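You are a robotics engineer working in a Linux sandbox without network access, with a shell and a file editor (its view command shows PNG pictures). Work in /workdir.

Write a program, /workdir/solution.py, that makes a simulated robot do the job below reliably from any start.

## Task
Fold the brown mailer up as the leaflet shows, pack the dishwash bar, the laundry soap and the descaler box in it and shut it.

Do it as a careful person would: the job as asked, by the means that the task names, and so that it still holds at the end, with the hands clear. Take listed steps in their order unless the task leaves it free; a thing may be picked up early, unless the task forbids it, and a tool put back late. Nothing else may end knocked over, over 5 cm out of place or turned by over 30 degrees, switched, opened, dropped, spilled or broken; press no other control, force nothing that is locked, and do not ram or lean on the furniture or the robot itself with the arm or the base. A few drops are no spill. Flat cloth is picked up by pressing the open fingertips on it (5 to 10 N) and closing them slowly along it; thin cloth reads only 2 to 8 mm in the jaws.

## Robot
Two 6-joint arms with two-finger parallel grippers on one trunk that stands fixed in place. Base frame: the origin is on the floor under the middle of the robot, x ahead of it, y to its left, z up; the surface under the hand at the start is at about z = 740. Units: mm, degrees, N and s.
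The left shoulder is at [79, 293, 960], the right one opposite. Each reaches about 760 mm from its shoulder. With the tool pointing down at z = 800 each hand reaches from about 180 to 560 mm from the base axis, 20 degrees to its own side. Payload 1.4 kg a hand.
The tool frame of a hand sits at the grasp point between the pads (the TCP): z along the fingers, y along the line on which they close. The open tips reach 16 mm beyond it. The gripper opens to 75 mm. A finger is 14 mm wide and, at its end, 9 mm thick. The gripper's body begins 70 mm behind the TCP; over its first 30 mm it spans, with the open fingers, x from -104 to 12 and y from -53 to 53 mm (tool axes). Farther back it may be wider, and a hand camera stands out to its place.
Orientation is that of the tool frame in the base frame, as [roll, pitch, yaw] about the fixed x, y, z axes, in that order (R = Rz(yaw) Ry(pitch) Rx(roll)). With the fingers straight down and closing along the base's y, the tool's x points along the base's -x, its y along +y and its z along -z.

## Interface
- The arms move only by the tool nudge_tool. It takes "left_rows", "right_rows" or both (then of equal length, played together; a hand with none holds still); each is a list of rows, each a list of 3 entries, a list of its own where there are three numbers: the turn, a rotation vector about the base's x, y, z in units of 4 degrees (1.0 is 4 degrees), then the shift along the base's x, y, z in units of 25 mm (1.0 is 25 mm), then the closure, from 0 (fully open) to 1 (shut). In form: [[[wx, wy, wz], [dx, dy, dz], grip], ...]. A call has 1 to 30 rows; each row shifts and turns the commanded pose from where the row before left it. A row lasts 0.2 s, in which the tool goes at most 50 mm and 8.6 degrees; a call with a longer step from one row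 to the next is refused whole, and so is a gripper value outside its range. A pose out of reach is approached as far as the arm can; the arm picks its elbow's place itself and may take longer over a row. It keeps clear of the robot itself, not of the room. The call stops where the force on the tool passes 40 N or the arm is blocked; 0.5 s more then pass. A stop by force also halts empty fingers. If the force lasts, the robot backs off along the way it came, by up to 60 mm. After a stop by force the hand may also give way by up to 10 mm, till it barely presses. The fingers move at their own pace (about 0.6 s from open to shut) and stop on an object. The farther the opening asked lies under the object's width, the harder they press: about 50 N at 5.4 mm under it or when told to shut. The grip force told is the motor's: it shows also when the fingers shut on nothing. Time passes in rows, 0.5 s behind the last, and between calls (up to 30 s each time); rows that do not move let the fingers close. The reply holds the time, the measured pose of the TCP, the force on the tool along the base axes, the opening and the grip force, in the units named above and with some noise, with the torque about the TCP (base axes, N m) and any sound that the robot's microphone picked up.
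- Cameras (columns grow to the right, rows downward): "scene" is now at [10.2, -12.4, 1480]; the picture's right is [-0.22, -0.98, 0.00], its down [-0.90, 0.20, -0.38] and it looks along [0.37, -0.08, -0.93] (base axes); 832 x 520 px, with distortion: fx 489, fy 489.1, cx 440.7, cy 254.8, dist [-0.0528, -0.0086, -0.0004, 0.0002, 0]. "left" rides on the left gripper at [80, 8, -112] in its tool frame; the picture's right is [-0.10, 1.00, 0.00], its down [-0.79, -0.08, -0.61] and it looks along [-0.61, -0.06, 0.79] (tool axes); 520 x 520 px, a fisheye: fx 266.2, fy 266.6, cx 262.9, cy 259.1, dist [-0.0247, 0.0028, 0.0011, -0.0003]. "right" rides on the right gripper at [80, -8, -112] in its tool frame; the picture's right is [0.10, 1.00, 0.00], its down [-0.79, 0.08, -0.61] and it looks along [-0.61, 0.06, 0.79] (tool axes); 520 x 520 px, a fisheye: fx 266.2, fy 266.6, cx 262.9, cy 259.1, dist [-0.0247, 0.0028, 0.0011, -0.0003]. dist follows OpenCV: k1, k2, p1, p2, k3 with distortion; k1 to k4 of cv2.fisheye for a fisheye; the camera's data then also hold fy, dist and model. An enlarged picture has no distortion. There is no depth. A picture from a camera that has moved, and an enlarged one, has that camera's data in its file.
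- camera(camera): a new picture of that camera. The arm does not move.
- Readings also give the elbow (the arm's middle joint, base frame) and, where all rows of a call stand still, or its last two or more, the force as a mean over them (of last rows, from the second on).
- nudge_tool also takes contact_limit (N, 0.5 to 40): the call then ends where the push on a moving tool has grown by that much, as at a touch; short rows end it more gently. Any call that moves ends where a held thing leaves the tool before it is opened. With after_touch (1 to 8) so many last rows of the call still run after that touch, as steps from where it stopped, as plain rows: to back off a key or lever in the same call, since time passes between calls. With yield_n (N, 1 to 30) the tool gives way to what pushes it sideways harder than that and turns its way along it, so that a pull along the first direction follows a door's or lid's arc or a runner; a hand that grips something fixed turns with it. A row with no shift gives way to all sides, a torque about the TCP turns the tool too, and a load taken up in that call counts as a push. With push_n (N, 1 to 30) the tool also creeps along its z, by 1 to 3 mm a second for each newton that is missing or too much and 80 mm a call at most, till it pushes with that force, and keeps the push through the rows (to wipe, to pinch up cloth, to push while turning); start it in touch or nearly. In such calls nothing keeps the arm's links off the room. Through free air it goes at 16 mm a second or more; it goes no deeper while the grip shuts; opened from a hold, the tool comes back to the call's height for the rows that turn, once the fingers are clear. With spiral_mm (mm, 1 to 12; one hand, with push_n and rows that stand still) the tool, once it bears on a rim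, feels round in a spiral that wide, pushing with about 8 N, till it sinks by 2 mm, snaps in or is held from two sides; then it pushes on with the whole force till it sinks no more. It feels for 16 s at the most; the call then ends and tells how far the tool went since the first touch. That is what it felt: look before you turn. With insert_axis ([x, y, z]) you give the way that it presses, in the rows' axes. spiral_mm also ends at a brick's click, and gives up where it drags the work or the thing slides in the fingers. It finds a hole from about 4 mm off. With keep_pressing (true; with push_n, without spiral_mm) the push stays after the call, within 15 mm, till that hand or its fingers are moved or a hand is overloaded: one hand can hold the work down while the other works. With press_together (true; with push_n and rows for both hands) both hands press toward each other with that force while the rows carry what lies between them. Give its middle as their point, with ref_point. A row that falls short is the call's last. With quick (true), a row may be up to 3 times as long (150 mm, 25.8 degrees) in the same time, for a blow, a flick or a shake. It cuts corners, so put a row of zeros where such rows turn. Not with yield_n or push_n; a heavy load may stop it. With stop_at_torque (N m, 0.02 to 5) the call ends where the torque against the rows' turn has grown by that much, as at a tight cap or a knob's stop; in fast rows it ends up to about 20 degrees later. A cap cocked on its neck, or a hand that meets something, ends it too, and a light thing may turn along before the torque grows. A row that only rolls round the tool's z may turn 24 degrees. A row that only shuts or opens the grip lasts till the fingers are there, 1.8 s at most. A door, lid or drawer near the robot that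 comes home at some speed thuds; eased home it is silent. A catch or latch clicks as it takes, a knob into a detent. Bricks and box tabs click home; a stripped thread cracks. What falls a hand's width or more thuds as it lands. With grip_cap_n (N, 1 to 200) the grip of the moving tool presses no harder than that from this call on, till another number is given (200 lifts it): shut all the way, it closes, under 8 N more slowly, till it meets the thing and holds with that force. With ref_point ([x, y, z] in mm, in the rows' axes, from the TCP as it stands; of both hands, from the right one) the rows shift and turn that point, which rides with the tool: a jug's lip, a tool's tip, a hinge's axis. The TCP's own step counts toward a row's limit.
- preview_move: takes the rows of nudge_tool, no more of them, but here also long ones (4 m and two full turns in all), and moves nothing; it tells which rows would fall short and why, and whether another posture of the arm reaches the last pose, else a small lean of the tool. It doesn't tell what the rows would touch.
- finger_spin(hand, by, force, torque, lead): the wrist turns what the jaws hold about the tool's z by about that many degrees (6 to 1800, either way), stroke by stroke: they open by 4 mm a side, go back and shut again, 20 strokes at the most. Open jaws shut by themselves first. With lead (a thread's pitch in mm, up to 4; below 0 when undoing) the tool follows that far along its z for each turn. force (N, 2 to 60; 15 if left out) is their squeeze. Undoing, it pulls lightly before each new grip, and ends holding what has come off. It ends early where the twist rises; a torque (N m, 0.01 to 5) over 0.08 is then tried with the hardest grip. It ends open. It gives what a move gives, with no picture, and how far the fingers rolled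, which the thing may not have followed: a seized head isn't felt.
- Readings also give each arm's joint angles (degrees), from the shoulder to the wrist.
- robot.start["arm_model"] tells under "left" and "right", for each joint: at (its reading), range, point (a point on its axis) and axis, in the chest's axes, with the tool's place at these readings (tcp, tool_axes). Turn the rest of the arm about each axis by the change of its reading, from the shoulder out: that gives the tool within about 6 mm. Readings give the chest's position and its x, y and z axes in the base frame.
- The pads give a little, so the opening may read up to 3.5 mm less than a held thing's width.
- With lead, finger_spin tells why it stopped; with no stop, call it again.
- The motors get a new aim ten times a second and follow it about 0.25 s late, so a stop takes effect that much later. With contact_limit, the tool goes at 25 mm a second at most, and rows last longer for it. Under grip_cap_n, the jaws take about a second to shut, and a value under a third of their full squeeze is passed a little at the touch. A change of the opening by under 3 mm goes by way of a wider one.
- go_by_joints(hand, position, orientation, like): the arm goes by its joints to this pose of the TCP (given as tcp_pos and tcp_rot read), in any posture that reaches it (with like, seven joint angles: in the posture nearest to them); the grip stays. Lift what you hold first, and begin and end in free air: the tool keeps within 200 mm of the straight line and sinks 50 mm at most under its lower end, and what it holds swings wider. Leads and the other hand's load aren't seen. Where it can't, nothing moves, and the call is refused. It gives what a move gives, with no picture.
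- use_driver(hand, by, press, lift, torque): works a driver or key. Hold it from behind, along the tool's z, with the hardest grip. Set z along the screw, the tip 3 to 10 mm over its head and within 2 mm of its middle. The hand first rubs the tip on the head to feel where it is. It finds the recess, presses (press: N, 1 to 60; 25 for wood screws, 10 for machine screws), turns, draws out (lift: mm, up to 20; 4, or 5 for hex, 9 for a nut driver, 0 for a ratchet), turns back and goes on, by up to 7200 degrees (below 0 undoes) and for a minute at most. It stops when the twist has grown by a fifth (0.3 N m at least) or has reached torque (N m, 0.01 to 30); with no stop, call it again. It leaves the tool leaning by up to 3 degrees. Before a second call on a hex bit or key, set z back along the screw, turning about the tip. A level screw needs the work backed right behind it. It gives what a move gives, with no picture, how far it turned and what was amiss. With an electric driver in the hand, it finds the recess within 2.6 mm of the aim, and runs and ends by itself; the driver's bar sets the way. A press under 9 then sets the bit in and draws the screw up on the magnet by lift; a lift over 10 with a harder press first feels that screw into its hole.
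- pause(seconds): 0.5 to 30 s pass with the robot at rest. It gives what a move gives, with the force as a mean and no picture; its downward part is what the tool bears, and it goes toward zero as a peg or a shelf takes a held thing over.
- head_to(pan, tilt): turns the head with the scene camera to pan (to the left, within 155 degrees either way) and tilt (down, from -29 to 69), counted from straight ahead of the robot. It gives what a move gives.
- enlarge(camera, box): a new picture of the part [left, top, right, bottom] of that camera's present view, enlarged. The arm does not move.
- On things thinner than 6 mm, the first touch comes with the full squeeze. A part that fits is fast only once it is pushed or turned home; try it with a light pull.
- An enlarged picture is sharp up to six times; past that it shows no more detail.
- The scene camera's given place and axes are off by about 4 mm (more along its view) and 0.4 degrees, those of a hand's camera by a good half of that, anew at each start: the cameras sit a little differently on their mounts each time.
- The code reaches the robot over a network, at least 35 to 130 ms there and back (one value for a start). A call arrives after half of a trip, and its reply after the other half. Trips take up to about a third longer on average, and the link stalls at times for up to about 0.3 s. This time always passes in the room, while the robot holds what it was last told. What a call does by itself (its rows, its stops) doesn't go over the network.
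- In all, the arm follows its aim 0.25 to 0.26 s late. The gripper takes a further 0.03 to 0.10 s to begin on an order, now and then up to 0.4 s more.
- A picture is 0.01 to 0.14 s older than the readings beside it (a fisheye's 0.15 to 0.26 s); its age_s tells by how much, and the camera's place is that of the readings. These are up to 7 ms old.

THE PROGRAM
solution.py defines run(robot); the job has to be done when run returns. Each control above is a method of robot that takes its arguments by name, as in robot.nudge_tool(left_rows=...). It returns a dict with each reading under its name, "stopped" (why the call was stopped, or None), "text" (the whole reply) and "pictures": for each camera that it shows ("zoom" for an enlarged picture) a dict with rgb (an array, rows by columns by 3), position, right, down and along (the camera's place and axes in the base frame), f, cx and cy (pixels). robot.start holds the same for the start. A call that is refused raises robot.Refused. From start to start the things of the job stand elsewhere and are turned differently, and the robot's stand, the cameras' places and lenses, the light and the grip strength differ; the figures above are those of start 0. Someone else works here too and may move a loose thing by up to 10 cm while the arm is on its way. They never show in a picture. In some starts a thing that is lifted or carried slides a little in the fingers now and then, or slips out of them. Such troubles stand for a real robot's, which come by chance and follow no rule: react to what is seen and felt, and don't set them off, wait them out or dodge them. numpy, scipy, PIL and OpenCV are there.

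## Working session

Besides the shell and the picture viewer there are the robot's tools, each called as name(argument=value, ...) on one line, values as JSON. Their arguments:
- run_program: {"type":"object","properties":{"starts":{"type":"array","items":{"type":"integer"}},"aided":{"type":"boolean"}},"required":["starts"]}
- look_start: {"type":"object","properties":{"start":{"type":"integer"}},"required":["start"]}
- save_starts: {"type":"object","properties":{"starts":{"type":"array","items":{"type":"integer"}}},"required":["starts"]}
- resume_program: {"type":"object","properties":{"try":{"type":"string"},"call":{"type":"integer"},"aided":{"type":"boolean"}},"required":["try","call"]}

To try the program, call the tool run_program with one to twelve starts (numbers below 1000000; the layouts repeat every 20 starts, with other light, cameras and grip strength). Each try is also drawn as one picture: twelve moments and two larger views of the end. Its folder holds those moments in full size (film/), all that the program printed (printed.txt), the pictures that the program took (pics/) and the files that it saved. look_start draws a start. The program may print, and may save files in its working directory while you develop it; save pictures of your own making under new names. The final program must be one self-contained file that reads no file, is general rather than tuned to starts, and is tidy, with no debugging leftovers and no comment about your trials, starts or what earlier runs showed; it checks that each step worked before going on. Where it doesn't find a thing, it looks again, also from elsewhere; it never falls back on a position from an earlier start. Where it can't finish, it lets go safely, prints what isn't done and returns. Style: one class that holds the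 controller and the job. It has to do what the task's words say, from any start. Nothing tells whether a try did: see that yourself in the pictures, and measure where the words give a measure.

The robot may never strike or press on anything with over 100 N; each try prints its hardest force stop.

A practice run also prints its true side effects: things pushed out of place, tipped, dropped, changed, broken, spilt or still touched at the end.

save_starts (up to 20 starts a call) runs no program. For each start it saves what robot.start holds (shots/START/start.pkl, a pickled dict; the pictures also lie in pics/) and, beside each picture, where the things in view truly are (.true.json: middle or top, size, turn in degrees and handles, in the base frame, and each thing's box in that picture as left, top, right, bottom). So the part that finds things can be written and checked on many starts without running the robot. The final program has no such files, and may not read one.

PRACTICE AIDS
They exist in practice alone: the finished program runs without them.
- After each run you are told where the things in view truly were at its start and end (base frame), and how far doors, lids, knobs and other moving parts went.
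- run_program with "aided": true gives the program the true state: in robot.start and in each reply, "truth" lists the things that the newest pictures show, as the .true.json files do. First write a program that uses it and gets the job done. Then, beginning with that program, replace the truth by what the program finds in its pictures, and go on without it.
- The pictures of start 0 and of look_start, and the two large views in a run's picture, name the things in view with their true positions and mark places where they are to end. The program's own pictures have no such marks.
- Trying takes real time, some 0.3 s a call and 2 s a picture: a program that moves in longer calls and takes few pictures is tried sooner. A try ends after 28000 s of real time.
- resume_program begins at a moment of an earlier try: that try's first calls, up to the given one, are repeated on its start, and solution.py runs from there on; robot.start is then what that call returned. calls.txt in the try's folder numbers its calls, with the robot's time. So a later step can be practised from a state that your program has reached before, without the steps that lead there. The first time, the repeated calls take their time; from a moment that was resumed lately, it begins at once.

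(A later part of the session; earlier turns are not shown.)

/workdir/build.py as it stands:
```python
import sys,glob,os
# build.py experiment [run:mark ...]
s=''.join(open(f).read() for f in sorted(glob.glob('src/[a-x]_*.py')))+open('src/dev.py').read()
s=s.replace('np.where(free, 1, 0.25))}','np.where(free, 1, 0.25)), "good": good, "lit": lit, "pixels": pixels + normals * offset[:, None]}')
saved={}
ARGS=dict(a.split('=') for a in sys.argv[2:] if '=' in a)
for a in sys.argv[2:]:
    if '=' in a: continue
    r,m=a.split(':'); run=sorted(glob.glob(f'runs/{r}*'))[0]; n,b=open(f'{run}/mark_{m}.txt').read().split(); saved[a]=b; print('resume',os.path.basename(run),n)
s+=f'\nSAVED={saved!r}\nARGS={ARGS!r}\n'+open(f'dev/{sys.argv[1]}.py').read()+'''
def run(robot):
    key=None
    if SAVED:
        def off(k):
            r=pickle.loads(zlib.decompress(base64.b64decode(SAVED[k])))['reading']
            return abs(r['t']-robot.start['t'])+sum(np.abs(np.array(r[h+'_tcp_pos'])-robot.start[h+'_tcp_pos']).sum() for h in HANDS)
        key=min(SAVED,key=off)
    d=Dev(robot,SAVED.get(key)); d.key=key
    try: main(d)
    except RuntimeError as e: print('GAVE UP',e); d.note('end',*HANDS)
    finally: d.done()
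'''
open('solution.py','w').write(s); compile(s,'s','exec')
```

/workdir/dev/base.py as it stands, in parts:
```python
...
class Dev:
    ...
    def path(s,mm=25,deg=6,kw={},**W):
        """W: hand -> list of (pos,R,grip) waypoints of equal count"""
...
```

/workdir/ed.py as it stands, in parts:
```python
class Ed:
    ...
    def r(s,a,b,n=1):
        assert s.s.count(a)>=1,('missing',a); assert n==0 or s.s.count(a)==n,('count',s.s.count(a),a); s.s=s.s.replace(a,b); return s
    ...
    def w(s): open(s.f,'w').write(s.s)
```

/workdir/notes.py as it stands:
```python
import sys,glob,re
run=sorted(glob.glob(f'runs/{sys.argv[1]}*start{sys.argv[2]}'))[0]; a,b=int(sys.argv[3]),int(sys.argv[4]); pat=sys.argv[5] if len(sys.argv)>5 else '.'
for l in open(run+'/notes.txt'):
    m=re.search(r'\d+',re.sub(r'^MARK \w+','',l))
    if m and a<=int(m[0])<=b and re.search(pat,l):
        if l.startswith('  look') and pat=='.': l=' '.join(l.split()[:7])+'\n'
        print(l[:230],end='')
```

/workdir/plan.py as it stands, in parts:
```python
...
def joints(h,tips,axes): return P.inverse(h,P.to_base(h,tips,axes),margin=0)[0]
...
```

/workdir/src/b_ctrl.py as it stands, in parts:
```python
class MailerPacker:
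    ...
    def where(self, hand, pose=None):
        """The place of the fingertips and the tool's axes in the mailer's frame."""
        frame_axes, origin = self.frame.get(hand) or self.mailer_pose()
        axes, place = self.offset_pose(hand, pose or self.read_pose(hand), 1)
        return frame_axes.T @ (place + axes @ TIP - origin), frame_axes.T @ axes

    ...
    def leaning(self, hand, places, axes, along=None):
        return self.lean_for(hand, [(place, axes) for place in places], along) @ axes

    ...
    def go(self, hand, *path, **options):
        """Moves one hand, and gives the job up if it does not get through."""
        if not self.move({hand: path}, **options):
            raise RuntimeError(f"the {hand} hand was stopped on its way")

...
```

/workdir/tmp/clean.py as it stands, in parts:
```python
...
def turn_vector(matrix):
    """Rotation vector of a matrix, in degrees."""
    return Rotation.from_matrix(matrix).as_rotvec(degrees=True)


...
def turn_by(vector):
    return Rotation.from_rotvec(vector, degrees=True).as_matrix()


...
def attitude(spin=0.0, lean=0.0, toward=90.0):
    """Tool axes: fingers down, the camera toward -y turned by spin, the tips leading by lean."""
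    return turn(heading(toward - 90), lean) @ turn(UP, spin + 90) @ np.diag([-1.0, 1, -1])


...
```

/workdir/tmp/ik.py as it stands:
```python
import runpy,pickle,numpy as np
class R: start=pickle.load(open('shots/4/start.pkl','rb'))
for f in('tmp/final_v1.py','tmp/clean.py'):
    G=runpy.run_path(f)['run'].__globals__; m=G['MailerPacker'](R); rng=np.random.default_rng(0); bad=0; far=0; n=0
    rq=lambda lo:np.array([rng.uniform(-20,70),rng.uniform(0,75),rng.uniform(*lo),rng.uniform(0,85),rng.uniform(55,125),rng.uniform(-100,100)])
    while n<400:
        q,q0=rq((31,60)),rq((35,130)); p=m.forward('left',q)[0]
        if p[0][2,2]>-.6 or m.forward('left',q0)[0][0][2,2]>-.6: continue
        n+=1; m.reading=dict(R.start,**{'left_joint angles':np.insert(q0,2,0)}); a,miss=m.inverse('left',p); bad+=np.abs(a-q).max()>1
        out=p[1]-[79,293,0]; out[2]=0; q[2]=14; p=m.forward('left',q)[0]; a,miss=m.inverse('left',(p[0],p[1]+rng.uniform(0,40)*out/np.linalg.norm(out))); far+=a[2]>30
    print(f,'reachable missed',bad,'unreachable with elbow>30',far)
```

```bash
cd /workdir && cat > tmp/e.py <<'E'
import sys; sys.path.insert(0,'.')
from ed import Ed
Ed('src/b_ctrl.py').r('''        low[2], joints[2] = 20, max(joints[2], 45)      # the elbow stays on this side of straight
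''','''        low[2], joints[2] = 20, max(joints[2], 45)
''').r('''            step = np.linalg.solve(jacobian.T @ jacobian + 0.01 * np.eye(6), jacobian.T @ miss)
''','''            for elbow in (1, 1e6):      # an elbow that would go straight is held
                damping = 0.01 * np.diag([1, 1, elbow, 1, 1, 1])
                step = np.linalg.solve(jacobian.T @ jacobian + damping, jacobian.T @ miss)
                if step[2] > 0 or joints[2] > low[2] + margin:
                    break
''').w()
Ed('src/c_job.py').r('''            self.go(hand, (tips, self.leaning(hand, [tips], square @ attitude(spin, lean)), 0.0))
''','''            axes, (here, held) = self.leaning(hand, [tips], square @ attitude(spin, lean)), self.where(hand)
            self.go(hand, ((here + tips) / 2, turn_by(turn_vector(axes @ held.T) / 2) @ held, 0.0), (tips, axes))
''').w()
E
python3 tmp/e.py; python3 final.py tmp/clean.py; python3 tmp/ik.py;  python3 build.py x1; (timeout 500 python3 dry.py 28 4 8 12 19 1 2 3 5 6 7 2>&1 | tail -28 & timeout 500 python3 dry.py 28 0 11 17 9 10 13 14 15 16 18| tail -28; wait) | tr '\n' ' '; cat /tmp/dry/notes.txt
```

```text
1804 lines; long: []
unused: ['__init__', 'run']
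tmp/final_v1.py reachable missed 6 unreachable with elbow>30 97
tmp/clean.py reachable missed 0 unreachable with elbow>30 0
start 0 start 11 start 17 start 9 start 10 start 13 start 14 start 15 start 16 start 18 start 4    DRY reach {'left': ('row', 8, array([ 386., -174.,  843.]), array([53., 69., 29., 65., 94., 68.]), np.float64(0.0))} ['get_ready916', 'calibrate902'] start 8 start 12 start 19    slide descaler box [651. 130. 752.] [ 17.5 -36.   -0. ] (18, np.float64(20.000000000000004))    slide descaler box [611.1 127.2 752. ] [ 17.5 -36.   -0. ] (18, np.float64(15.000000000000002)) start 1    DRY reach {'left plate': 18} ['pack1619', 'take_product41', 'take_product1515', 'travel704'] start 2 start 3 start 5 start 6 start 7 BENT 9  left 2
BENT 9  left 2
BENT 9  left 2
BENT 9  left 2
BENT 9  left 2
BENT 9  left 2
```

```bash
cd /workdir && cp tmp/clean.py tmp/final_v2.py && python3 build.py x3 drops=1
```

```text
(no output)
```

run_program(starts=[44,53,60,61,62,63], aided=true)

```text
start 44: the program ran to its end; ended at 879 s after 578 calls; force stops 0; side effects: none; picture: runs/130_start44/film.png
truly, at the start (base frame, mm): brown mailer middle [285.0, -275.0, 741.0], turned -74.0 degrees; dishwash bar middle [292.0, 187.0, 752.0], turned -98.0 degrees; brown mailer inside top [288.0, -273.0, 743.0], turned -74.0 degrees; laundry soap middle [377.0, 180.0, 752.0], turned -95.0 degrees; descaler box middle [462.0, 173.0, 752.0], turned -91.0 degrees; shelf divider middle [260.0, 347.0, 775.0], turned 0.0 degrees; shelf divider middle [310.0, 347.0, 775.0], turned 0.0 degrees; shelf divider middle [360.0, 347.0, 775.0], turned 0.0 degrees; bath cleaner card middle [196.0, 524.0, 778.0], turned -90.0 degrees; shelf divider middle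 [410.0, 347.0, 775.0], turned 0.0 degrees; divider holder middle [360.0, 347.0, 750.0], turned -90.0 degrees; brown mailer left outer wall middle [246.0, -140.0, 741.0], turned to 0.0 degrees (shut 90.0, open 0.0); brown mailer left back ear middle [341.0, -118.0, 741.0], turned to 0.0 degrees (shut 90.0, open 0.0); brown mailer left wall top middle [237.0, -106.0, 741.0], turned to 0.0 degrees (shut 90.0, open 0.0); shelf divider middle [460.0, 347.0, 775.0], turned 0.0 degrees; brown mailer back wall middle [379.0, -248.0, 741.0], turned to -0.0 degrees (shut 90.0, open 0.0)
truly, at the end (base frame, mm): brown mailer middle [352.0, -91.0, 741.0], turned -109.0 degrees; dishwash bar middle [327.0, -147.0, 751.0], turned -18.0 degrees; brown mailer inside top [355.0, -92.0, 743.0], turned -109.0 degrees; laundry soap middle [347.0, -101.0, 751.0], turned -19.0 degrees; descaler box middle [371.0, -37.0, 751.0], turned -18.0 degrees; bath cleaner card middle [196.0, 524.0, 778.0], turned -90.0 degrees; shelf divider middle [260.0, 347.0, 775.0], turned 0.0 degrees; shelf divider middle [310.0, 347.0, 775.0], turned 0.0 degrees; shelf divider middle [360.0, 347.0, 775.0], turned 0.0 degrees; shelf divider middle [410.0, 347.0, 775.0], turned 0.0 degrees; divider holder middle [360.0, 347.0, 750.0], turned -90.0 degrees; shelf divider middle [460.0, 347.0, 775.0], turned 0.0 degrees; card holder middle [195.0, 692.0, 750.0], turned -90.0 degrees; brown mailer right wall top middle [318.0, -191.0, 804.0], turned to 92.3 degrees (shut 90.0, open 0.0); brown mailer right outer wall middle [317.0, -194.0, 773.0], turned to 89.5 degrees (shut 90.0, open 0.0); brown mailer right inner wall middle [319.0, -187.0, 773.0], turned to 87.0 degrees (shut 90.0, open 0.0)
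truly, parts that move: brown mailer left outer wall turns from 90 (shut) to 0 (open) degrees: 0 at the start, 0 to 90.4 on the way, 89.6 at the end; brown mailer left back ear turns from 90 (shut) to 0 (open) degrees: 0 at the start, -25.9 to 153.7 on the way, 89.6 at the end; brown mailer left wall top turns from 90 (shut) to 0 (open) degrees: 0 at the start, 0 to 99 on the way, 84 at the end; brown mailer back wall turns from 90 (shut) to 0 (open) degrees: -0 at the start, -0 to 147.6 on the way, 86.8 at the end; brown mailer right front ear turns from 90 (shut) to 0 (open) degrees: -0 at the start, -24 to 150.3 on the way, 89.5 at the end; brown mailer right wall top turns from 90 (shut) to 0 (open) degrees: 0 at the start, -0.1 to 98.4 on the way, 92.3 at the end; brown mailer right inner wall turns from 90 (shut) to 0 (open) degrees: 0 at the start, 0 to 110.3 on the way, 87 at the end; brown mailer right outer wall turns from 90 (shut) to 0 (open) degrees: 0 at the start, 0 to 90.4 on the way, 89.5 at the end
(stop 335 slid) ( 342 heard: click, click) ( 401 heard: click, click) ( 420 heard: thud) 
 DROP 422 dish at -146,-122,112 -> -153,-119,14/t7 
 425 packed ! slipped
packed 54,1,11/t0 5,4,11/t0 -64,7,11/t0
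[shut 578 92/95 87/87]

start 53: the program ran to its end; ended at 865 s after 579 calls; force stops 2, the hardest at 40 N; side effects: none; picture: runs/130_start53/film.png
truly, at the start (base frame, mm): brown mailer middle [332.0, -106.0, 741.0], turned -83.0 degrees; dishwash bar middle [513.0, 208.0, 752.0], turned 72.0 degrees; brown mailer inside top [336.0, -106.0, 743.0], turned -83.0 degrees; laundry soap middle [431.0, 230.0, 752.0], turned 75.0 degrees; descaler box middle [349.0, 252.0, 752.0], turned 78.0 degrees; brown mailer front wall middle [235.0, -118.0, 741.0], turned to 0.0 degrees (shut 90.0, open 0.0); brown mailer left front ear middle [220.0, 16.0, 741.0], turned to -0.0 degrees (shut 90.0, open 0.0); brown mailer left outer wall middle [315.0, 33.0, 741.0], turned to 0.0 degrees (shut 90.0, open 0.0); brown mailer left wall top middle [311.0, 67.0, 741.0], turned to 0.0 degrees (shut 90.0, open 0.0); brown mailer left inner wall middle [307.0, 101.0, 741.0], turned to 0.0 degrees (shut 90.0, open 0.0); brown mailer back wall middle [430.0, -95.0, 741.0], turned to -0.0 degrees (shut 90.0, open 0.0); brown mailer left back ear middle [412.0, 39.0, 741.0], turned to 0.0 degrees (shut 90.0, open 0.0); picking tray middle [431.0, 230.0, 745.0], turned 75.0 degrees; shelf divider middle [310.0, 397.0, 775.0], turned 0.0 degrees; shelf divider middle [360.0, 397.0, 775.0], turned 0.0 degrees; brown mailer right front ear middle [252.0, -252.0, 741.0], turned to -0.0 degrees (shut 90.0, open 0.0)
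truly, at the end (base frame, mm): brown mailer middle [347.0, -102.0, 741.0], turned -112.0 degrees; dishwash bar middle [367.0, -46.0, 751.0], turned -22.0 degrees; brown mailer inside top [351.0, -103.0, 743.0], turned -112.0 degrees; laundry soap middle [322.0, -160.0, 751.0], turned -21.0 degrees; descaler box middle [344.0, -112.0, 751.0], turned -22.0 degrees; shelf divider middle [310.0, 397.0, 775.0], turned 0.0 degrees; shelf divider middle [360.0, 397.0, 775.0], turned 0.0 degrees; bath cleaner card middle [246.0, 574.0, 778.0], turned -90.0 degrees; shelf divider middle [410.0, 397.0, 775.0], turned 0.0 degrees; divider holder middle [410.0, 397.0, 750.0], turned -90.0 degrees; shelf divider middle [460.0, 397.0, 775.0], turned 0.0 degrees; shelf divider middle [510.0, 397.0, 775.0], turned 0.0 degrees; brown mailer right wall top middle [308.0, -200.0, 805.0], turned to 85.9 degrees (shut 90.0, open 0.0); brown mailer right outer wall middle [307.0, -203.0, 773.0], turned to 89.6 degrees (shut 90.0, open 0.0); brown mailer right lid wing middle [315.0, -194.0, 779.0], turned to 89.9 degrees (shut 90.0, open 0.0); brown mailer right inner wall middle [309.0, -196.0, 774.0], turned to 93.4 degrees (shut 90.0, open 0.0)
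truly, parts that move: brown mailer front wall turns from 90 (shut) to 0 (open) degrees: 0 at the start, 0 to 146 on the way, 88.7 at the end; brown mailer left front ear turns from 90 (shut) to 0 (open) degrees: -0 at the start, -26.6 to 152.1 on the way, 89.6 at the end; brown mailer left outer wall turns from 90 (shut) to 0 (open) degrees: 0 at the start, -0.2 to 90.4 on the way, 89.6 at the end; brown mailer left wall top turns from 90 (shut) to 0 (open) degrees: 0 at the start, 0 to 99.5 on the way, 81 at the end; brown mailer left inner wall turns from 90 (shut) to 0 (open) degrees: 0 at the start, 0 to 111.6 on the way, 98.3 at the end; brown mailer back wall turns from 90 (shut) to 0 (open) degrees: -0 at the start, -0.1 to 147.1 on the way, 87 at the end; brown mailer left back ear turns from 90 (shut) to 0 (open) degrees: 0 at the start, -24.7 to 163.7 on the way, 89.6 at the end; brown mailer right front ear turns from 90 (shut) to 0 (open) degrees: -0 at the start, -26.6 to 163.4 on the way, 89.6 at the end
(stop 167 row 9 (right hand): the force on the to) (stop 168 row 13 (right hand): the force on the t) ( 320 heard: click, click) (stop 365 slid) (stop 367 slid) ( 380 heard: click, click) 
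 DROP 402 dish at -147,9,114 -> -143,-9,24/t90 
 405 packed ! slipped
packed -60,5,11/t180 62,4,11/t0 10,7,11/t0
[shut 579 87/95 87/87]

start 60: the program ran to its end; ended at 881 s after 587 calls; force stops 0; side effects: none; picture: runs/130_start60/film.png
truly, at the start (base frame, mm): brown mailer middle [272.0, -117.0, 741.0], turned -77.0 degrees; dishwash bar middle [530.0, 202.0, 752.0], turned 95.0 degrees; brown mailer inside top [276.0, -116.0, 743.0], turned -77.0 degrees; laundry soap middle [446.0, 189.0, 752.0], turned 98.0 degrees; descaler box middle [362.0, 177.0, 752.0], turned 102.0 degrees; brown mailer back wall middle [367.0, -94.0, 741.0], turned to -0.0 degrees (shut 90.0, open 0.0); brown mailer left back ear middle [335.0, 37.0, 741.0], turned to 0.0 degrees (shut 90.0, open 0.0); brown mailer left outer wall middle [240.0, 20.0, 741.0], turned to 0.0 degrees (shut 90.0, open 0.0); brown mailer lid middle [461.0, -72.0, 741.0], turned to 0.0 degrees (shut 90.0, open 0.0); brown mailer front wall middle [177.0, -139.0, 741.0], turned to 0.0 degrees (shut 90.0, open 0.0); brown mailer right back ear middle [397.0, -226.0, 741.0], turned to 0.0 degrees (shut 90.0, open 0.0); brown mailer right outer wall middle [304.0, -253.0, 741.0], turned to 0.0 degrees (shut 90.0, open 0.0); brown mailer left wall top middle [232.0, 53.0, 741.0], turned to 0.0 degrees (shut 90.0, open 0.0); brown mailer left lid wing middle [435.0, 46.0, 741.0], turned to 0.0 degrees (shut 90.0, open 0.0); brown mailer right wall top middle [312.0, -287.0, 741.0], turned to 0.0 degrees (shut 90.0, open 0.0); brown mailer right lid wing middle [491.0, -189.0, 741.0], turned to 0.0 degrees (shut 90.0, open 0.0)
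truly, at the end (base frame, mm): brown mailer middle [341.0, -96.0, 741.0], turned -114.0 degrees; dishwash bar middle [313.0, -152.0, 751.0], turned 157.0 degrees; brown mailer inside top [345.0, -97.0, 743.0], turned -114.0 degrees; laundry soap middle [337.0, -105.0, 751.0], turned 158.0 degrees; descaler box middle [364.0, -44.0, 751.0], turned 157.0 degrees; bath cleaner card middle [196.0, 524.0, 778.0], turned -90.0 degrees; shelf divider middle [260.0, 347.0, 775.0], turned 0.0 degrees; shelf divider middle [310.0, 347.0, 775.0], turned 0.0 degrees; shelf divider middle [360.0, 347.0, 775.0], turned 0.0 degrees; shelf divider middle [410.0, 347.0, 775.0], turned 0.0 degrees; divider holder middle [360.0, 347.0, 750.0], turned -90.0 degrees; shelf divider middle [460.0, 347.0, 775.0], turned 0.0 degrees; card holder middle [195.0, 692.0, 750.0], turned -90.0 degrees; brown mailer right wall top middle [299.0, -192.0, 805.0], turned to 81.8 degrees (shut 90.0, open 0.0); brown mailer right outer wall middle [297.0, -195.0, 773.0], turned to 89.6 degrees (shut 90.0, open 0.0); brown mailer right lid wing middle [307.0, -187.0, 778.0], turned to 89.7 degrees (shut 90.0, open 0.0)
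truly, parts that move: brown mailer back wall turns from 90 (shut) to 0 (open) degrees: -0 at the start, -0.1 to 150.8 on the way, 85.4 at the end; brown mailer left back ear turns from 90 (shut) to 0 (open) degrees: 0 at the start, -36.4 to 155 on the way, 89.6 at the end; brown mailer left outer wall turns from 90 (shut) to 0 (open) degrees: 0 at the start, 0 to 90.4 on the way, 89.6 at the end; brown mailer lid turns from 90 (shut) to 0 (open) degrees: 0 at the start, -128 to 96.6 on the way, 96.6 at the end; brown mailer front wall turns from 90 (shut) to 0 (open) degrees: 0 at the start, 0 to 145.7 on the way, 86.7 at the end; brown mailer right back ear turns from 90 (shut) to 0 (open) degrees: 0 at the start, -36.4 to 158.1 on the way, 89.6 at the end; brown mailer right outer wall turns from 90 (shut) to 0 (open) degrees: 0 at the start, 0 to 90.5 on the way, 89.6 at the end; brown mailer left wall top turns from 90 (shut) to 0 (open) degrees: 0 at the start, 0 to 99.2 on the way, 80.3 at the end
(stop 318 slid) ( 325 heard: click, click) (stop 371 slid) ( 384 heard: click, click) 
 DROP 407 dish at -122,8,114 -> -173,39,8/t180 
 410 packed ! slipped
(nofit 500 s) packed 63,-4,11/t180 10,-2,11/t0 -56,-2,11/t0
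[shut 587 92/97 87/85]

start 61: the program ran to its end; ended at 650 s after 433 calls; force stops 1, the hardest at 40 N; side effects: none; picture: runs/130_start61/film.png
truly, at the start (base frame, mm): brown mailer middle [221.0, -178.0, 741.0], turned -94.0 degrees; dishwash bar middle [232.0, 182.0, 752.0], turned -95.0 degrees; brown mailer inside top [225.0, -179.0, 743.0], turned -94.0 degrees; laundry soap middle [317.0, 180.0, 752.0], turned -91.0 degrees; descaler box middle [402.0, 177.0, 752.0], turned -88.0 degrees; picking tray middle [317.0, 180.0, 745.0], turned -91.0 degrees; brown mailer back wall middle [319.0, -185.0, 741.0], turned to -0.0 degrees (shut 90.0, open 0.0); brown mailer left inner wall middle [235.0, 30.0, 741.0], turned to 0.0 degrees (shut 90.0, open 0.0); brown mailer left back ear middle [326.0, -50.0, 741.0], turned to 0.0 degrees (shut 90.0, open 0.0); brown mailer left wall top middle [233.0, -4.0, 741.0], turned to 0.0 degrees (shut 90.0, open 0.0); brown mailer lid middle [415.0, -191.0, 741.0], turned to -0.0 degrees (shut 90.0, open 0.0); brown mailer left outer wall middle [230.0, -39.0, 741.0], turned to 0.0 degrees (shut 90.0, open 0.0); brown mailer left lid wing middle [425.0, -71.0, 741.0], turned to 0.0 degrees (shut 90.0, open 0.0); shelf divider middle [310.0, 397.0, 775.0], turned 0.0 degrees; shelf divider middle [260.0, 397.0, 775.0], turned 0.0 degrees; brown mailer right back ear middle [309.0, -319.0, 741.0], turned to 0.0 degrees (shut 90.0, open 0.0)
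truly, at the end (base frame, mm): brown mailer middle [349.0, -161.0, 741.0], turned -103.0 degrees; dishwash bar middle [233.0, 184.0, 752.0], turned -93.0 degrees; brown mailer inside top [353.0, -161.0, 743.0], turned -103.0 degrees; laundry soap middle [318.0, 184.0, 752.0], turned -90.0 degrees; descaler box middle [403.0, 184.0, 752.0], turned -87.0 degrees; shelf divider middle [260.0, 397.0, 775.0], turned 0.0 degrees; shelf divider middle [310.0, 397.0, 775.0], turned 0.0 degrees; bath cleaner card middle [196.0, 574.0, 778.0], turned -90.0 degrees; shelf divider middle [360.0, 397.0, 775.0], turned 0.0 degrees; shelf divider middle [410.0, 397.0, 775.0], turned 0.0 degrees; brown mailer right inner wall middle [316.0, -305.0, 787.0], turned to 63.6 degrees (shut 90.0, open 0.0); divider holder middle [360.0, 397.0, 750.0], turned -90.0 degrees; brown mailer right wall top middle [311.0, -326.0, 762.0], turned to 56.5 degrees (shut 90.0, open 0.0); shelf divider middle [460.0, 397.0, 775.0], turned 0.0 degrees; brown mailer right outer wall middle [318.0, -296.0, 750.0], turned to 15.8 degrees (shut 90.0, open 0.0); brown mailer right back ear middle [372.0, -272.0, 779.0], turned to 91.9 degrees (shut 90.0, open 0.0)
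truly, parts that move: brown mailer back wall turns from 90 (shut) to 0 (open) degrees: -0 at the start, -0.1 to 146.6 on the way, 72.6 at the end; brown mailer left inner wall turns from 90 (shut) to 0 (open) degrees: 0 at the start, 0 to 0.3 on the way, 0.2 at the end; brown mailer left back ear turns from 90 (shut) to 0 (open) degrees: 0 at the start, -23 to 154.1 on the way, 91.1 at the end; brown mailer left wall top turns from 90 (shut) to 0 (open) degrees: 0 at the start, 0 to 0.4 on the way, 0.2 at the end; brown mailer lid turns from 90 (shut) to 0 (open) degrees: -0 at the start, -123.8 to 0.1 on the way, -68.1 at the end; brown mailer left outer wall turns from 90 (shut) to 0 (open) degrees: 0 at the start, 0 to 10.2 on the way, 0 at the end; brown mailer left lid wing turns from 90 (shut) to 0 (open) degrees: 0 at the start, 0 to 172 on the way, 82.7 at the end; brown mailer right back ear turns from 90 (shut) to 0 (open) degrees: 0 at the start, -23 to 154.9 on the way, 91.9 at the end
(stop 320 slid) (stop 324 row 1 (right hand): the force on the to) 
 324 right ! the right hand was stopped on its way

 356 right ! the right wall does not close

 389 right ! the right wall does not close

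 420 right ! the right wall does not close
GAVE UP the right wall does not close

start 62: the program ran to its end; ended at 836 s after 588 calls; force stops 0; side effects: none; picture: runs/130_start62/film.png
truly, at the start (base frame, mm): brown mailer middle [325.0, -84.0, 741.0], turned -100.0 degrees; dishwash bar middle [571.0, 237.0, 752.0], turned 91.0 degrees; brown mailer inside top [329.0, -85.0, 743.0], turned -100.0 degrees; laundry soap middle [486.0, 231.0, 752.0], turned 94.0 degrees; descaler box middle [402.0, 225.0, 752.0], turned 97.0 degrees; brown mailer front wall middle [229.0, -67.0, 741.0], turned to 0.0 degrees (shut 90.0, open 0.0); brown mailer back wall middle [422.0, -101.0, 741.0], turned to -0.0 degrees (shut 90.0, open 0.0); brown mailer right outer wall middle [301.0, -222.0, 741.0], turned to 0.0 degrees (shut 90.0, open 0.0); brown mailer left outer wall middle [349.0, 54.0, 741.0], turned to 0.0 degrees (shut 90.0, open 0.0); brown mailer right front ear middle [206.0, -200.0, 741.0], turned to -0.0 degrees (shut 90.0, open 0.0); brown mailer right back ear middle [397.0, -234.0, 741.0], turned to 0.0 degrees (shut 90.0, open 0.0); brown mailer left front ear middle [253.0, 65.0, 741.0], turned to -0.0 degrees (shut 90.0, open 0.0); brown mailer left back ear middle [444.0, 32.0, 741.0], turned to 0.0 degrees (shut 90.0, open 0.0); brown mailer right wall top middle [294.0, -257.0, 741.0], turned to 0.0 degrees (shut 90.0, open 0.0); brown mailer left wall top middle [355.0, 88.0, 741.0], turned to 0.0 degrees (shut 90.0, open 0.0); brown mailer lid middle [516.0, -118.0, 741.0], turned to -0.0 degrees (shut 90.0, open 0.0)
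truly, at the end (base frame, mm): brown mailer middle [331.0, -100.0, 741.0], turned -112.0 degrees; dishwash bar middle [353.0, -44.0, 751.0], turned -22.0 degrees; brown mailer inside top [335.0, -101.0, 743.0], turned -112.0 degrees; laundry soap middle [304.0, -155.0, 751.0], turned -22.0 degrees; descaler box middle [324.0, -107.0, 751.0], turned -22.0 degrees; bath cleaner card middle [296.0, 574.0, 778.0], turned -90.0 degrees; shelf divider middle [360.0, 397.0, 775.0], turned 0.0 degrees; shelf divider middle [410.0, 397.0, 775.0], turned 0.0 degrees; floor wash card middle [296.0, 686.0, 778.0], turned -90.0 degrees; shelf divider middle [460.0, 397.0, 775.0], turned 0.0 degrees; divider holder middle [460.0, 397.0, 750.0], turned -90.0 degrees; brown mailer right wall top middle [291.0, -197.0, 805.0], turned to 85.9 degrees (shut 90.0, open 0.0); shelf divider middle [510.0, 397.0, 775.0], turned 0.0 degrees; brown mailer right outer wall middle [290.0, -200.0, 773.0], turned to 89.6 degrees (shut 90.0, open 0.0); brown mailer right lid wing middle [299.0, -191.0, 778.0], turned to 90.1 degrees (shut 90.0, open 0.0); card holder middle [295.0, 742.0, 750.0], turned -90.0 degrees
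truly, parts that move: brown mailer front wall turns from 90 (shut) to 0 (open) degrees: 0 at the start, 0 to 147.7 on the way, 88.3 at the end; brown mailer back wall turns from 90 (shut) to 0 (open) degrees: -0 at the start, -0.1 to 146.2 on the way, 86.2 at the end; brown mailer right outer wall turns from 90 (shut) to 0 (open) degrees: 0 at the start, 0 to 90.5 on the way, 89.6 at the end; brown mailer left outer wall turns from 90 (shut) to 0 (open) degrees: 0 at the start, 0 to 90.4 on the way, 89.6 at the end; brown mailer right front ear turns from 90 (shut) to 0 (open) degrees: -0 at the start, -30.8 to 158.5 on the way, 89.6 at the end; brown mailer right back ear turns from 90 (shut) to 0 (open) degrees: 0 at the start, -23.1 to 155.6 on the way, 89.6 at the end; brown mailer left front ear turns from 90 (shut) to 0 (open) degrees: -0 at the start, -30.8 to 155.2 on the way, 89.6 at the end; brown mailer left back ear turns from 90 (shut) to 0 (open) degrees: 0 at the start, -23.1 to 155.5 on the way, 89.5 at the end
(stop 319 slid) ( 327 heard: click, click) (stop 373 slid) ( 386 heard: click, click) 
 DROP 408 dish at -158,39,113 -> -144,29,8/t0 
 412 packed ! slipped
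packed -57,-5,11/t0 64,-7,11/t0 14,-6,11/t0
[shut 588 92/96 87/86]

start 63: the program ran to its end; ended at 814 s after 558 calls; force stops 0; side effects: none; picture: runs/130_start63/film.png
truly, at the start (base frame, mm): brown mailer middle [286.0, -107.0, 741.0], turned -83.0 degrees; dishwash bar middle [458.0, 279.0, 752.0], turned 86.0 degrees; brown mailer inside top [290.0, -107.0, 743.0], turned -83.0 degrees; laundry soap middle [373.0, 280.0, 752.0], turned 89.0 degrees; descaler box middle [288.0, 281.0, 752.0], turned 93.0 degrees; picking tray middle [373.0, 280.0, 745.0], turned 89.0 degrees; brown mailer left outer wall middle [270.0, 32.0, 741.0], turned to 0.0 degrees (shut 90.0, open 0.0); brown mailer left wall top middle [266.0, 66.0, 741.0], turned to 0.0 degrees (shut 90.0, open 0.0); shelf divider middle [360.0, 447.0, 775.0], turned 0.0 degrees; shelf divider middle [310.0, 447.0, 775.0], turned 0.0 degrees; brown mailer left front ear middle [175.0, 16.0, 741.0], turned to -0.0 degrees (shut 90.0, open 0.0); brown mailer left back ear middle [367.0, 38.0, 741.0], turned to 0.0 degrees (shut 90.0, open 0.0); shelf divider middle [410.0, 447.0, 775.0], turned 0.0 degrees; brown mailer front wall middle [189.0, -119.0, 741.0], turned to 0.0 degrees (shut 90.0, open 0.0); brown mailer back wall middle [384.0, -96.0, 741.0], turned to -0.0 degrees (shut 90.0, open 0.0); brown mailer left inner wall middle [263.0, 100.0, 741.0], turned to 0.0 degrees (shut 90.0, open 0.0)
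truly, at the end (base frame, mm): brown mailer middle [332.0, -82.0, 741.0], turned -111.0 degrees; dishwash bar middle [312.0, -136.0, 751.0], turned -20.0 degrees; brown mailer inside top [336.0, -84.0, 743.0], turned -111.0 degrees; laundry soap middle [326.0, -88.0, 751.0], turned -22.0 degrees; descaler box middle [356.0, -26.0, 751.0], turned -21.0 degrees; shelf divider middle [260.0, 447.0, 775.0], turned 0.0 degrees; shelf divider middle [310.0, 447.0, 775.0], turned 0.0 degrees; shelf divider middle [360.0, 447.0, 775.0], turned 0.0 degrees; shelf divider middle [410.0, 447.0, 775.0], turned 0.0 degrees; divider holder middle [360.0, 447.0, 750.0], turned -90.0 degrees; shelf divider middle [460.0, 447.0, 775.0], turned 0.0 degrees; picking tray middle [373.0, 280.0, 745.0], turned 89.0 degrees; brown mailer right wall top middle [295.0, -181.0, 805.0], turned to 79.4 degrees (shut 90.0, open 0.0); brown mailer right outer wall middle [294.0, -184.0, 773.0], turned to 89.6 degrees (shut 90.0, open 0.0); brown mailer right lid wing middle [302.0, -175.0, 778.0], turned to 89.1 degrees (shut 90.0, open 0.0); brown mailer right inner wall middle [296.0, -177.0, 775.0], turned to 99.9 degrees (shut 90.0, open 0.0)
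truly, parts that move: brown mailer left outer wall turns from 90 (shut) to 0 (open) degrees: 0 at the start, 0 to 90.4 on the way, 89.6 at the end; brown mailer left wall top turns from 90 (shut) to 0 (open) degrees: 0 at the start, 0 to 99.6 on the way, 85 at the end; brown mailer left front ear turns from 90 (shut) to 0 (open) degrees: -0 at the start, -27.9 to 153.1 on the way, 89.6 at the end; brown mailer left back ear turns from 90 (shut) to 0 (open) degrees: 0 at the start, -20 to 154.2 on the way, 89.6 at the end; brown mailer front wall turns from 90 (shut) to 0 (open) degrees: 0 at the start, 0 to 146.9 on the way, 88.5 at the end; brown mailer back wall turns from 90 (shut) to 0 (open) degrees: -0 at the start, -0.1 to 145.1 on the way, 86.6 at the end; brown mailer left inner wall turns from 90 (shut) to 0 (open) degrees: 0 at the start, 0 to 111.9 on the way, 94.3 at the end; brown mailer right inner wall turns from 90 (shut) to 0 (open) degrees: 0 at the start, -0.1 to 111.4 on the way, 99.9 at the end
( 324 heard: click, click) (stop 370 slid) ( 383 heard: click, click) 
 DROP 404 dish at -133,-13,106 -> -199,-38,8/t180 
 408 packed ! slipped
packed 53,1,11/t180 4,-3,11/t0 -65,3,11/t0
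[shut 558 92/95 87/87]
```

```bash
cd /workdir && sed -n '/def wedge_way/,$p' src/c_job.py; python3 notes.py 130 61 272 392 | cut -c1-200; grep -c BENT runs/130*/notes.txt
```

```text
    def wedge_way(self, hand, angle, force=1.0, radius=None):
        """The shut fingers under a side flap that stands at this angle."""
        root, out, up = hinge(f"{hand} outer", -15, {})
        direction, onward = swing(out, up, angle)
        tips = root + (radius or np.interp(angle, [5, 45], [122, 112])) * direction - 4 * onward
        axes = attitude(-33 * SIDE[hand], np.interp(angle, [20, 60], [35, 25]), 90 + 90 * SIDE[hand])
        return Way(tips, axes, 1.0, force * onward)

    def leave_flap(self, hand):
        way = partial(self.wedge_way, hand)
        self.go(hand, way(60, 0), way(40, 0), way(25, 0), way(20, 0, 160), step=25)
        self.rise(hand, 130)
        self.angles.update({f"{hand} outer": 40.0, f"{hand} top": 5.0, f"{hand} inner": 2.0})

    def stand_first_side(self):
        """Tips the mailer by its front wall, to get a finger under the right flap, and bends that up."""
        self.drag_to_work_place()
        self.travel("right", *self.wedge_way("right", 25, 0, 170)[:3])
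        front, back = hinge("front", -60, {})[0], hinge("back", -60, {})[0]
        tips, axes = self.hold_front_wall(-60)
        slant = self.angles["front"]
        tilt, upright = turn([1, 0, 0], -15), turn([1, 0, 0], slant - 93)
        self.go("left", (back + tilt @ (tips - back), tilt @ axes), step=20); self.note('tilt', 'left')
        self.go("right", self.wedge_way("right", 4, 0, 152), self.wedge_way("right", 5), step=25); self.note('under', 'right')
        self.go_both({"left": [(tips, axes), Way(tips, axes, None, -5 * UP)],
                      "right": [self.wedge_way("right", angle) for angle in (11, 22)]}, step=20); self.note('set', *HANDS)
        self.go("right", *(self.wedge_way("right", angle) for angle in (35, 50, 65, 80, 88)), step=25); self.note('up', *HANDS)
        self.go("left", Way(front + upright @ (tips - front), upright @ axes, None, -8 * UP), step=15); self.note('upright', *HANDS)
        self.reading = self.robot.pause(seconds=4)
        self.go("left", (tips + 0.6 * (front + upright @ (tips - front) - tips), turn([1, 0, 0], slant - 87) @ axes))
        self.leave_flap("right")
        self.let_go("left"); self.note('rel', 'right')
        self.angles["front"] = 85.0

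    def take_box(self):
        """Grasps the finished right wall; gives the tips' place and the tool's axes."""
        place, axes = np.array([105, -20, 32.0]), attitude(0, 10)
        self.travel("right", place + 60 * UP, axes, 0.5, 90)
        self.look("right")
        return self.grasp("right", place, axes, "right wall"), axes

    def carry_box(self, tips, axes, target, tilt=0.0):
        """Drags the box by its right wall to a place, its left side raised by tilt; gives the hold's new place."""
        x, y, yaw = np.array(target) - self.state[self.SLOT["mailer"]]
        shift, foot, raised = self.mailer_pose()[0].T @ [x, y, 0], np.array([110, 0, 0]), turn([0, 1, 0], tilt)
        ways = [(turn(UP, yaw * f) @ (foot + raised @ (tips - foot)) + shift * f, turn(UP, yaw * f) @ raised @ axes)
                for f in (0, 0.33, 0.67, 1)]
        self.go("right", *ways, step=25)
        missed = (self.where("right")[0] - ways[-1][0]) * [1, 1, 0]
        self.state[self.SLOT["mailer"]] = np.array(target) + self.mailer_pose()[0] @ missed
        self.frame = {}
        return foot + raised.T @ (self.where("right")[0] - foot)

    def stand_second_side(self):
        """Tips the box by its right wall, to get a finger under the left flap, and bends that up."""
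        self.stand_aside("left", 0, 300)
        tips, axes = self.take_box()
        tips = self.carry_box(tips, axes, (WORK_PLACE[0], max(self.state[19], -180), WORK_PLACE[1]), 9); self.note('carried', 'right')
        self.travel("left", *self.wedge_way("left", 14, 0, 160)[:3])
        self.go("left", self.wedge_way("left", 18), step=25); self.note('under', 'left')
        self.go_both({"right": [(tips, axes), Way(tips, axes, None, -8 * UP)],
                      "left": [self.wedge_way("left", angle) for angle in (24, 30)]}, step=20); self.note('set', *HANDS)
        self.go("left", *(self.wedge_way("left", angle) for angle in (45, 60, 75, 88)), step=25); self.note('up', *HANDS)
        self.reading = self.robot.pause(seconds=3)
        self.leave_flap("left")
        self.let_go("right")

    def hold_wall(self, hand, end):
        """Grasps an ear of a wall and holds it just over the floor, which keeps that wall upright."""
        name, sense = f"{hand} {end} ear", 1 if end == "back" else -1

        def place(angle):
            root, out, up = hinge(name, 102 * sense, {**self.angles, end: angle})
            return root + 40 * swing(out, up, self.angles[name])[0]

        axes = attitude(0, 10)
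        ways = [(place(75), axes), (place(75) + 60 * UP, axes), (place(92) - 6 * UP, turn([sense, 0, 0], 20) @ axes)]
        axes = self.lean_for(hand, ways, np.array([0, 1, 0])) @ axes
        self.travel(hand, place(75) + 60 * UP, axes, 0.4, 100)
        self.look(hand, loose={end: 8, name: 8})
        slant = self.angles[end]
        tips = self.grasp(hand, place(slant), axes, name) - place(slant)

        def way(angle, force):
            return Way(tips + place(min(angle, 92)), turn([sense, 0, 0], angle - slant) @ axes, None, -force * UP)

        self.go(hand, way((slant + 92) / 2, 4), way(96, 10), way(96, 15), step=15); self.note('held', hand)
        lowest = self.where(hand)[0][2]
        for force in (9, 6, 4, 2, 0):
            self.go(hand, way(90, force)); self.note('eased', hand)
            if self.where(hand)[0][2] > lowest + 2.5:
                break
        self.angles[end] = 89.0

    def let_go(self, hand, grip=0.5, height=100):
        self.go(hand, self.where(hand))
        self.go(hand, (*self.where(hand), grip))
        self.rise(hand, height)

    def over_side(self, hand, point, lean, opening, force=None):
        """The Way for the inner finger's pad at a point, given outward and up from the foot of a side wall."""
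        root, out, up = hinge(f"{hand} outer", -22, {})
        axes = turn(np.cross(UP, out), lean) @ attitude(0, np.interp(point[0], [20, 100], [12, 0]))
        return pad_way(root + point @ np.array([out, up]), axes, out, opening, force and force @ np.array([out, up]))

    def roll_side(self, hand):
        """Pushes the side flap up and on over the ears with the back of the inner finger."""
        way = partial(self.over_side, hand)
        self.travel(hand, *way((130, 130), 15, 75)[:3], 130)
        self.look(hand, slack=8, loose={f"{hand} outer": 8})
        self.go(hand, way((126, 50), 15, 75))
        path = [way(116 * heading(angle)[:2] + (7, 0), 15, 75, (-2, 0)) for angle in range(30, 91, 15)]
        for angle in range(105, 166, 15):
            direction, onward = heading(angle)[:2], heading(angle + 90)[:2]
            point = (-4, 63) + 48 * direction - 5 * onward
            path.append(way(point, 15, float(np.clip(16 - point[0], 12, 75)), tuple(3 * onward)))
        self.go(hand, *path, step=20); self.note('b165', hand)

    def pinch_side(self, hand):
        """Draws the inner wall down between the jaws, and pinches its foot over the slots."""
        way = partial(self.over_side, hand)
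        self.go(hand, way((-42, 68), 20, 58, (0, -3)), step=12); self.note('w', hand)
        for inward, height, lean, force in ((38, 66, 20, 3), (28, 62, 20, 5), (24, 55, 15, 6),
                                            (21, 46, 8, 6), (22, 30, 0, 3), (26, 14, 0, 0)):
            self.go(hand, way((-inward, height), lean, inward + 2, (-5, -force)), step=10); self.note('w%d' % height, hand)
        self.go(hand, way((-8, 14), 0, 10, (-2, 0))._replace(grip=1.0)); self.note('pinch', hand)
        if not 6 < self.reading[f"{hand}_gripper_width"] < 18:
            raise RuntimeError(f"the {hand} wall does not close")

    def lock_side(self, hand):
        """Wrings the top of the pinched wall inward: that drags the inner wall down until its tabs click."""
        inward, clicks = np.array([0, -SIDE[hand], 0]), self.clicks
        tips, axes = self.where(hand)[0] * [1, 1, 0] + 53 * UP, attitude()
        corner = tips + [4.5 * SIDE[hand], 0, 13]

        def way(lean, grip, force=None):
            return Way(corner + turn(inward, lean) @ (tips - corner), turn(inward, lean) @ axes, grip, force)

        loose = 0.95 - self.reading[f"{hand}_gripper_width"] / 75
        self.go(hand, (*self.where(hand), loose), way(0, loose - 0.02), step=25); self.note('up', hand)
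        for first in (0, -10, -10, 0):
            self.go(hand, way(first, None))
            self.go(hand, way(first, 1.0)); self.note('shut', hand)
            self.go(hand, *(way(lean, 1.0, -8 * UP) for lean in range(first + 6, 27, 6)), step=9); self.note('wrung', hand)
            self.go(hand, self.where(hand), (*self.where(hand), 0.72), way(8, 0.75))
            if self.clicks > clicks:
                return True
        return False

    def finish_side(self, hand):
        """Locks a pinched wall, and pinches it anew if its tabs do not click."""
        for _ in range(3):
            if self.lock_side(hand):
                self.rise(hand, 100)
                self.settle({f"{hand} {name}": angle for name, angle in (
                    ("outer", 90.0), ("top", 83.0), ("inner", 97.0), ("front ear", 90.0), ("back ear", 90.0))})
                return
            self.go(hand, self.over_side(hand, (-42, 68), 20, 58), step=15)
            self.pinch_side(hand)
        raise RuntimeError(f"the tabs of the {hand} wall do not click")

    def settle(self, angles):
        """Notes creases that can no longer move."""
        self.angles.update(angles)
        self.settled.update(angles)

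    def finish_first_side(self):
        self.hold_wall("left", "back")
        self.roll_side("right")
        self.pinch_side("right")
        self.finish_side("right")
        self.let_go("left")
        self.settle({"back": 87.0})

    def finish_second_side(self):
        tips, axes = self.take_box()
        self.go("right", Way(self.carry_box(tips, axes, PACKING_PLACE), axes, None, -8 * UP)); self.note('carried', 'right')
        self.roll_side("left")
        self.pinch_side("left")
        self.let_go("right")
        self.stand_aside("right", 0, 230)
        self.finish_side("left")
272 follow [ 1. -3.  0.] r:127,33,32 lag2,6,-2 F1,2,-2 w0.0 bw=86 rbe=73
273 follow [ 0. -3. -0.] r:107,29,33 lag2,4,-1 F1,3,0 w0.0 rbe=103
274 follow [-2. -3. -0.] r:89,41,40 lag4,3,-2 F2,-2,1 w0.0 bw=72 rbe=130
275 follow [-3.  2. -0.] r:74,55,39 lag4,-1,-1 F2,-1,1 w0.0 bw=65 rbe=155
275 right back ear r:74,55,39 lag4,-1,-1 F2,-1,1 w0.0 
278 right back ear r:104,45,99 lag0,2,-1 F0,0,-1 w0.0 bw=64 rbe=92
look 283 scene 528 0.86 M 366,-152,-100
MARK rbe 283 bw=64 lbe=85 l=-69 llw=94 rbe=92 rlw=89 tf=-1 fw=78 rfe=91 lfe=87 M=(363,-155,-101,0)
look 286 left 393 0.93 M 366,-153,-100
288 grasp l:-58,-78,47 lag2,-3,3 F1,1,0 w2.4 M=(361,-155,-101,0)
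289 tilt l:-58,-66,84 lag0,-4,1 F-2,-2,0 w2.4 bw=76 M=(358,-155,-100,16)
290 under r:232,-15,9 lag4,1,-1 F4,1,-1 w0.0 bw=73 row=2 fw=81 M=(360,-142,-100,13)
291 set l:-67,-85,46 lag-3,0,4 F-4,-1,8 w2.4 r:221,-14,41 lag4,1,-3 F4,2,0 w0.0 bw=71 riw=10 rwt=11 row=12 fw=80 M=(358,-143,-99,0)
292 up l:-67,-85,46 lag-3,-1,4 F-3,0,8 w2.4 r:115,-15,115 lag1,0,0 F1,2,-2 w0.0 riw=6 rwt=7 row=80
293 upright l:-67,-72,46 lag-2,-2,3 F-3,-4,6 w2.4 r:115,-15,115 lag1,0,0 F1,1,0 w0.0 row=81 fw=92 M=(359,-145,-100,0)
300 rel r:257,-15,128 lag-2,0,-2 F0,0,0 w0.0 riw=1 rwt=2 row=44 fw=86 M=(358,-145,-100,0)
look 305 scene 576 0.85 M 361,-142,-99
MARK stood 305 bw=71 lbe=85 l=-69 llw=94 rbe=92 riw=1 rwt=2 row=44 rlw=89 tf=-1 fw=86 rfe=91 lfe=87 M=(358,-145,-100,0)
look 307 left 460 0.87 M 361,-140,-99
309 grasp l:-108,42,49 lag0,1,1 F0,0,0 w1.7 lbe=90 l=-68 llw=93 M=(359,-142,-99,0)
310 held l:-109,22,34 lag13,24,17 F-1,0,13 w1.7 bw=92 lbe=88 low=1 M=(361,-143,-98,1)
311 eased l:-110,28,39 lag6,15,11 F-1,-1,5 w1.7 bw=87 M=(361,-143,-98,0)
look 313 right 474 0.83 M 362,-139,-98
315 b165 r:90,-30,74 lag-1,-6,2 F0,-1,4 w65.7 bw=88 lbe=94 riw=14 rwt=59 row=90 M=(355,-133,-103,0)
316 w r:93,-29,61 lag-4,-5,3 F-1,-1,3 w57.7 riw=12 rwt=82 row=85
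317 w66 r:80,-29,64 lag0,-6,0 F1,1,0 w39.9 riw=8 rwt=83 row=89
318 w62 r:85,-28,62 lag-2,-4,2 F0,0,2 w30.0 rwt=88 row=90 M=(356,-132,-103,0)
319 w55 r:85,-28,57 lag-3,-5,3 F2,-1,6 w25.9 rbe=91 riw=13 rwt=99
STOP 320 stopped in row 2 (right hand): the held thing left the tool; the commanded pose is now the measured one
321 w46 r:87,-26,48 lag-1,-4,2 F1,0,5 w22.0 rbe=90 riw=48 rwt=98 row=89 rfe=90 M=(356,-131,-104,0)
322 w30 r:85,-22,33 lag2,-4,1 F2,-3,3 w24.2 riw=60
323 w14 r:83,-19,18 lag2,-2,1 F1,0,6 w26.6 lbe=95 riw=63
STOP 324 stopped in row 1 (right hand): the force on the tool passed its limit at 40 N (the readings are from after the stop); the commanded pose is now the measured one
324 ! the right hand was l:-108,32,39 lag0,0,0 F-1,-2,6 w1.7 r:97,-13,18 lag0,0,0 F-3,-1,7 w9.5 bw=89 lbe=92 riw=109 rwt=70 row=90 M=(358,-137,-101,0)
look 337 scene 518 0.86 M 360,-135,-100
look 339 left 429 0.84 M 360,-133,-100
341 grasp l:-104,28,37 lag0,1,-1 F-1,0,1 w2.7 lbe=94 l=-69 low=0 llw=83 rwt=69 M=(358,-135,-100,0)
342 held l:-106,25,34 lag5,12,10 F-1,3,12 w2.4 bw=92 lbe=93 l=-64 low=2 riw=91 M=(359,-135,-99,1)
343 eased l:-107,29,36 lag0,6,6 F-2,-4,6 w2.4 bw=88 low=1 rbe=89 rfe=88 M=(359,-135,-99,0)
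344 eased l:-107,30,37 lag-1,5,5 F-2,-4,6 w2.4 bw=87
look 346 right 375 0.80 M 358,-136,-99
348 b165 r:91,-25,73 lag0,-1,1 F1,0,1 w65.1 riw=63 rwt=54 row=51 M=(358,-135,-100,0)
349 w r:107,-25,59 lag11,-1,2 F6,1,10 w58.6 llw=82 riw=44 rwt=79 row=33 rfe=83 M=(358,-134,-100,0)
350 w66 r:99,-27,60 lag20,-5,-3 F9,-2,9 w40.3 bw=88 lbe=96 low=0 rbe=95 riw=45 row=34 rfe=95 M=(361,-127,-101,0)
351 w62 r:99,-27,61 lag12,-3,1 F6,-3,14 w30.9 rbe=93 rwt=80 row=32 rfe=93
352 w55 r:97,-28,60 lag9,-4,5 F10,-1,25 w27.6 rbe=92 riw=44 rwt=82 row=31 rfe=92
353 w46 r:100,-29,52 lag13,-7,5 F7,-2,27 w23.9 rbe=89 riw=38 rwt=90 row=24 rfe=83
354 w30 r:88,-24,34 lag5,-6,2 F1,0,2 w23.8 rbe=102 riw=83 rwt=77 row=21 rfe=102
355 w14 r:84,-22,19 lag4,-5,1 F1,-1,1 w28.7 rbe=94 riw=94 rwt=88 row=24 fw=87 rfe=94
356 pinch r:101,-19,19 lag2,1,3 F-8,3,5 w2.3 bw=87 lbe=93 llw=83 rbe=91 riw=105 rwt=76 row=22 rfe=90 M=(358,-136,-99,0)
356 ! the right wall doe l:-109,32,35 lag0,4,4 F2,-2,8 w2.3 r:101,-19,19 lag2,1,3 F-8,3,5 w2.3 
look 369 scene 428 0.64 M 364,-143,-100
look 370 scene 480 0.71 M 364,-143,-100
look 371 scene 457 0.73 M 363,-143,-100
inspect 371 seen/true {'right outer': (96, 30)}
look 373 left 367 0.71 M 364,-142,-100
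375 grasp l:-103,37,49 lag2,-3,1 F1,0,1 w1.5 bw=72 lbe=90 l=-66 rbe=93 riw=100 rwt=78 row=30 fw=84 rfe=98 M=(360,-149,-101,0)
376 held l:-102,17,34 lag14,22,15 F0,4,13 w1.5 bw=92 lbe=89 rbe=95 fw=83 rfe=93 M=(361,-150,-100,0)
377 eased l:-101,22,38 lag8,12,9 F-2,-2,7 w1.5 bw=87 lbe=90 rbe=96 fw=82 rfe=94
look 379 right 386 0.73 M 362,-145,-100
381 b165 r:88,-24,75 lag-3,0,3 F0,-2,1 w65.8 riw=98 rwt=82 row=34
382 w r:94,-23,60 lag-2,0,2 F0,0,1 w58.2 
383 w66 r:79,-23,65 lag-1,0,1 F1,1,-1 w40.1 rbe=100 riw=97 rfe=102
384 w62 r:84,-23,61 lag-2,0,1 F0,0,1 w30.0 rfe=104
385 w55 r:87,-22,56 lag-1,1,2 F1,-1,1 w26.2 rfe=100
386 w46 r:85,-22,49 lag-2,0,2 F1,-2,0 w23.2 rfe=103
387 w30 r:82,-19,34 lag-1,0,1 F2,-1,2 w23.2 rfe=105
388 w14 r:80,-18,19 lag-1,-1,1 F1,0,-1 w27.7 rfe=106
389 pinch r:102,-19,18 lag3,1,2 F-3,2,2 w2.1 lbe=91 rbe=92 riw=101 rwt=78 row=18 fw=83 rfe=91 M=(358,-148,-102,0)
389 ! the right wall doe l:-103,24,38 lag9,11,9 F-1,-1,7 w1.5 r:102,-19,18 lag3,1,2 F-3,2,2 w2.1 
runs/130_start44/notes.txt:1
runs/130_start53/notes.txt:0
runs/130_start60/notes.txt:0
runs/130_start61/notes.txt:0
runs/130_start62/notes.txt:0
runs/130_start63/notes.txt:0
```

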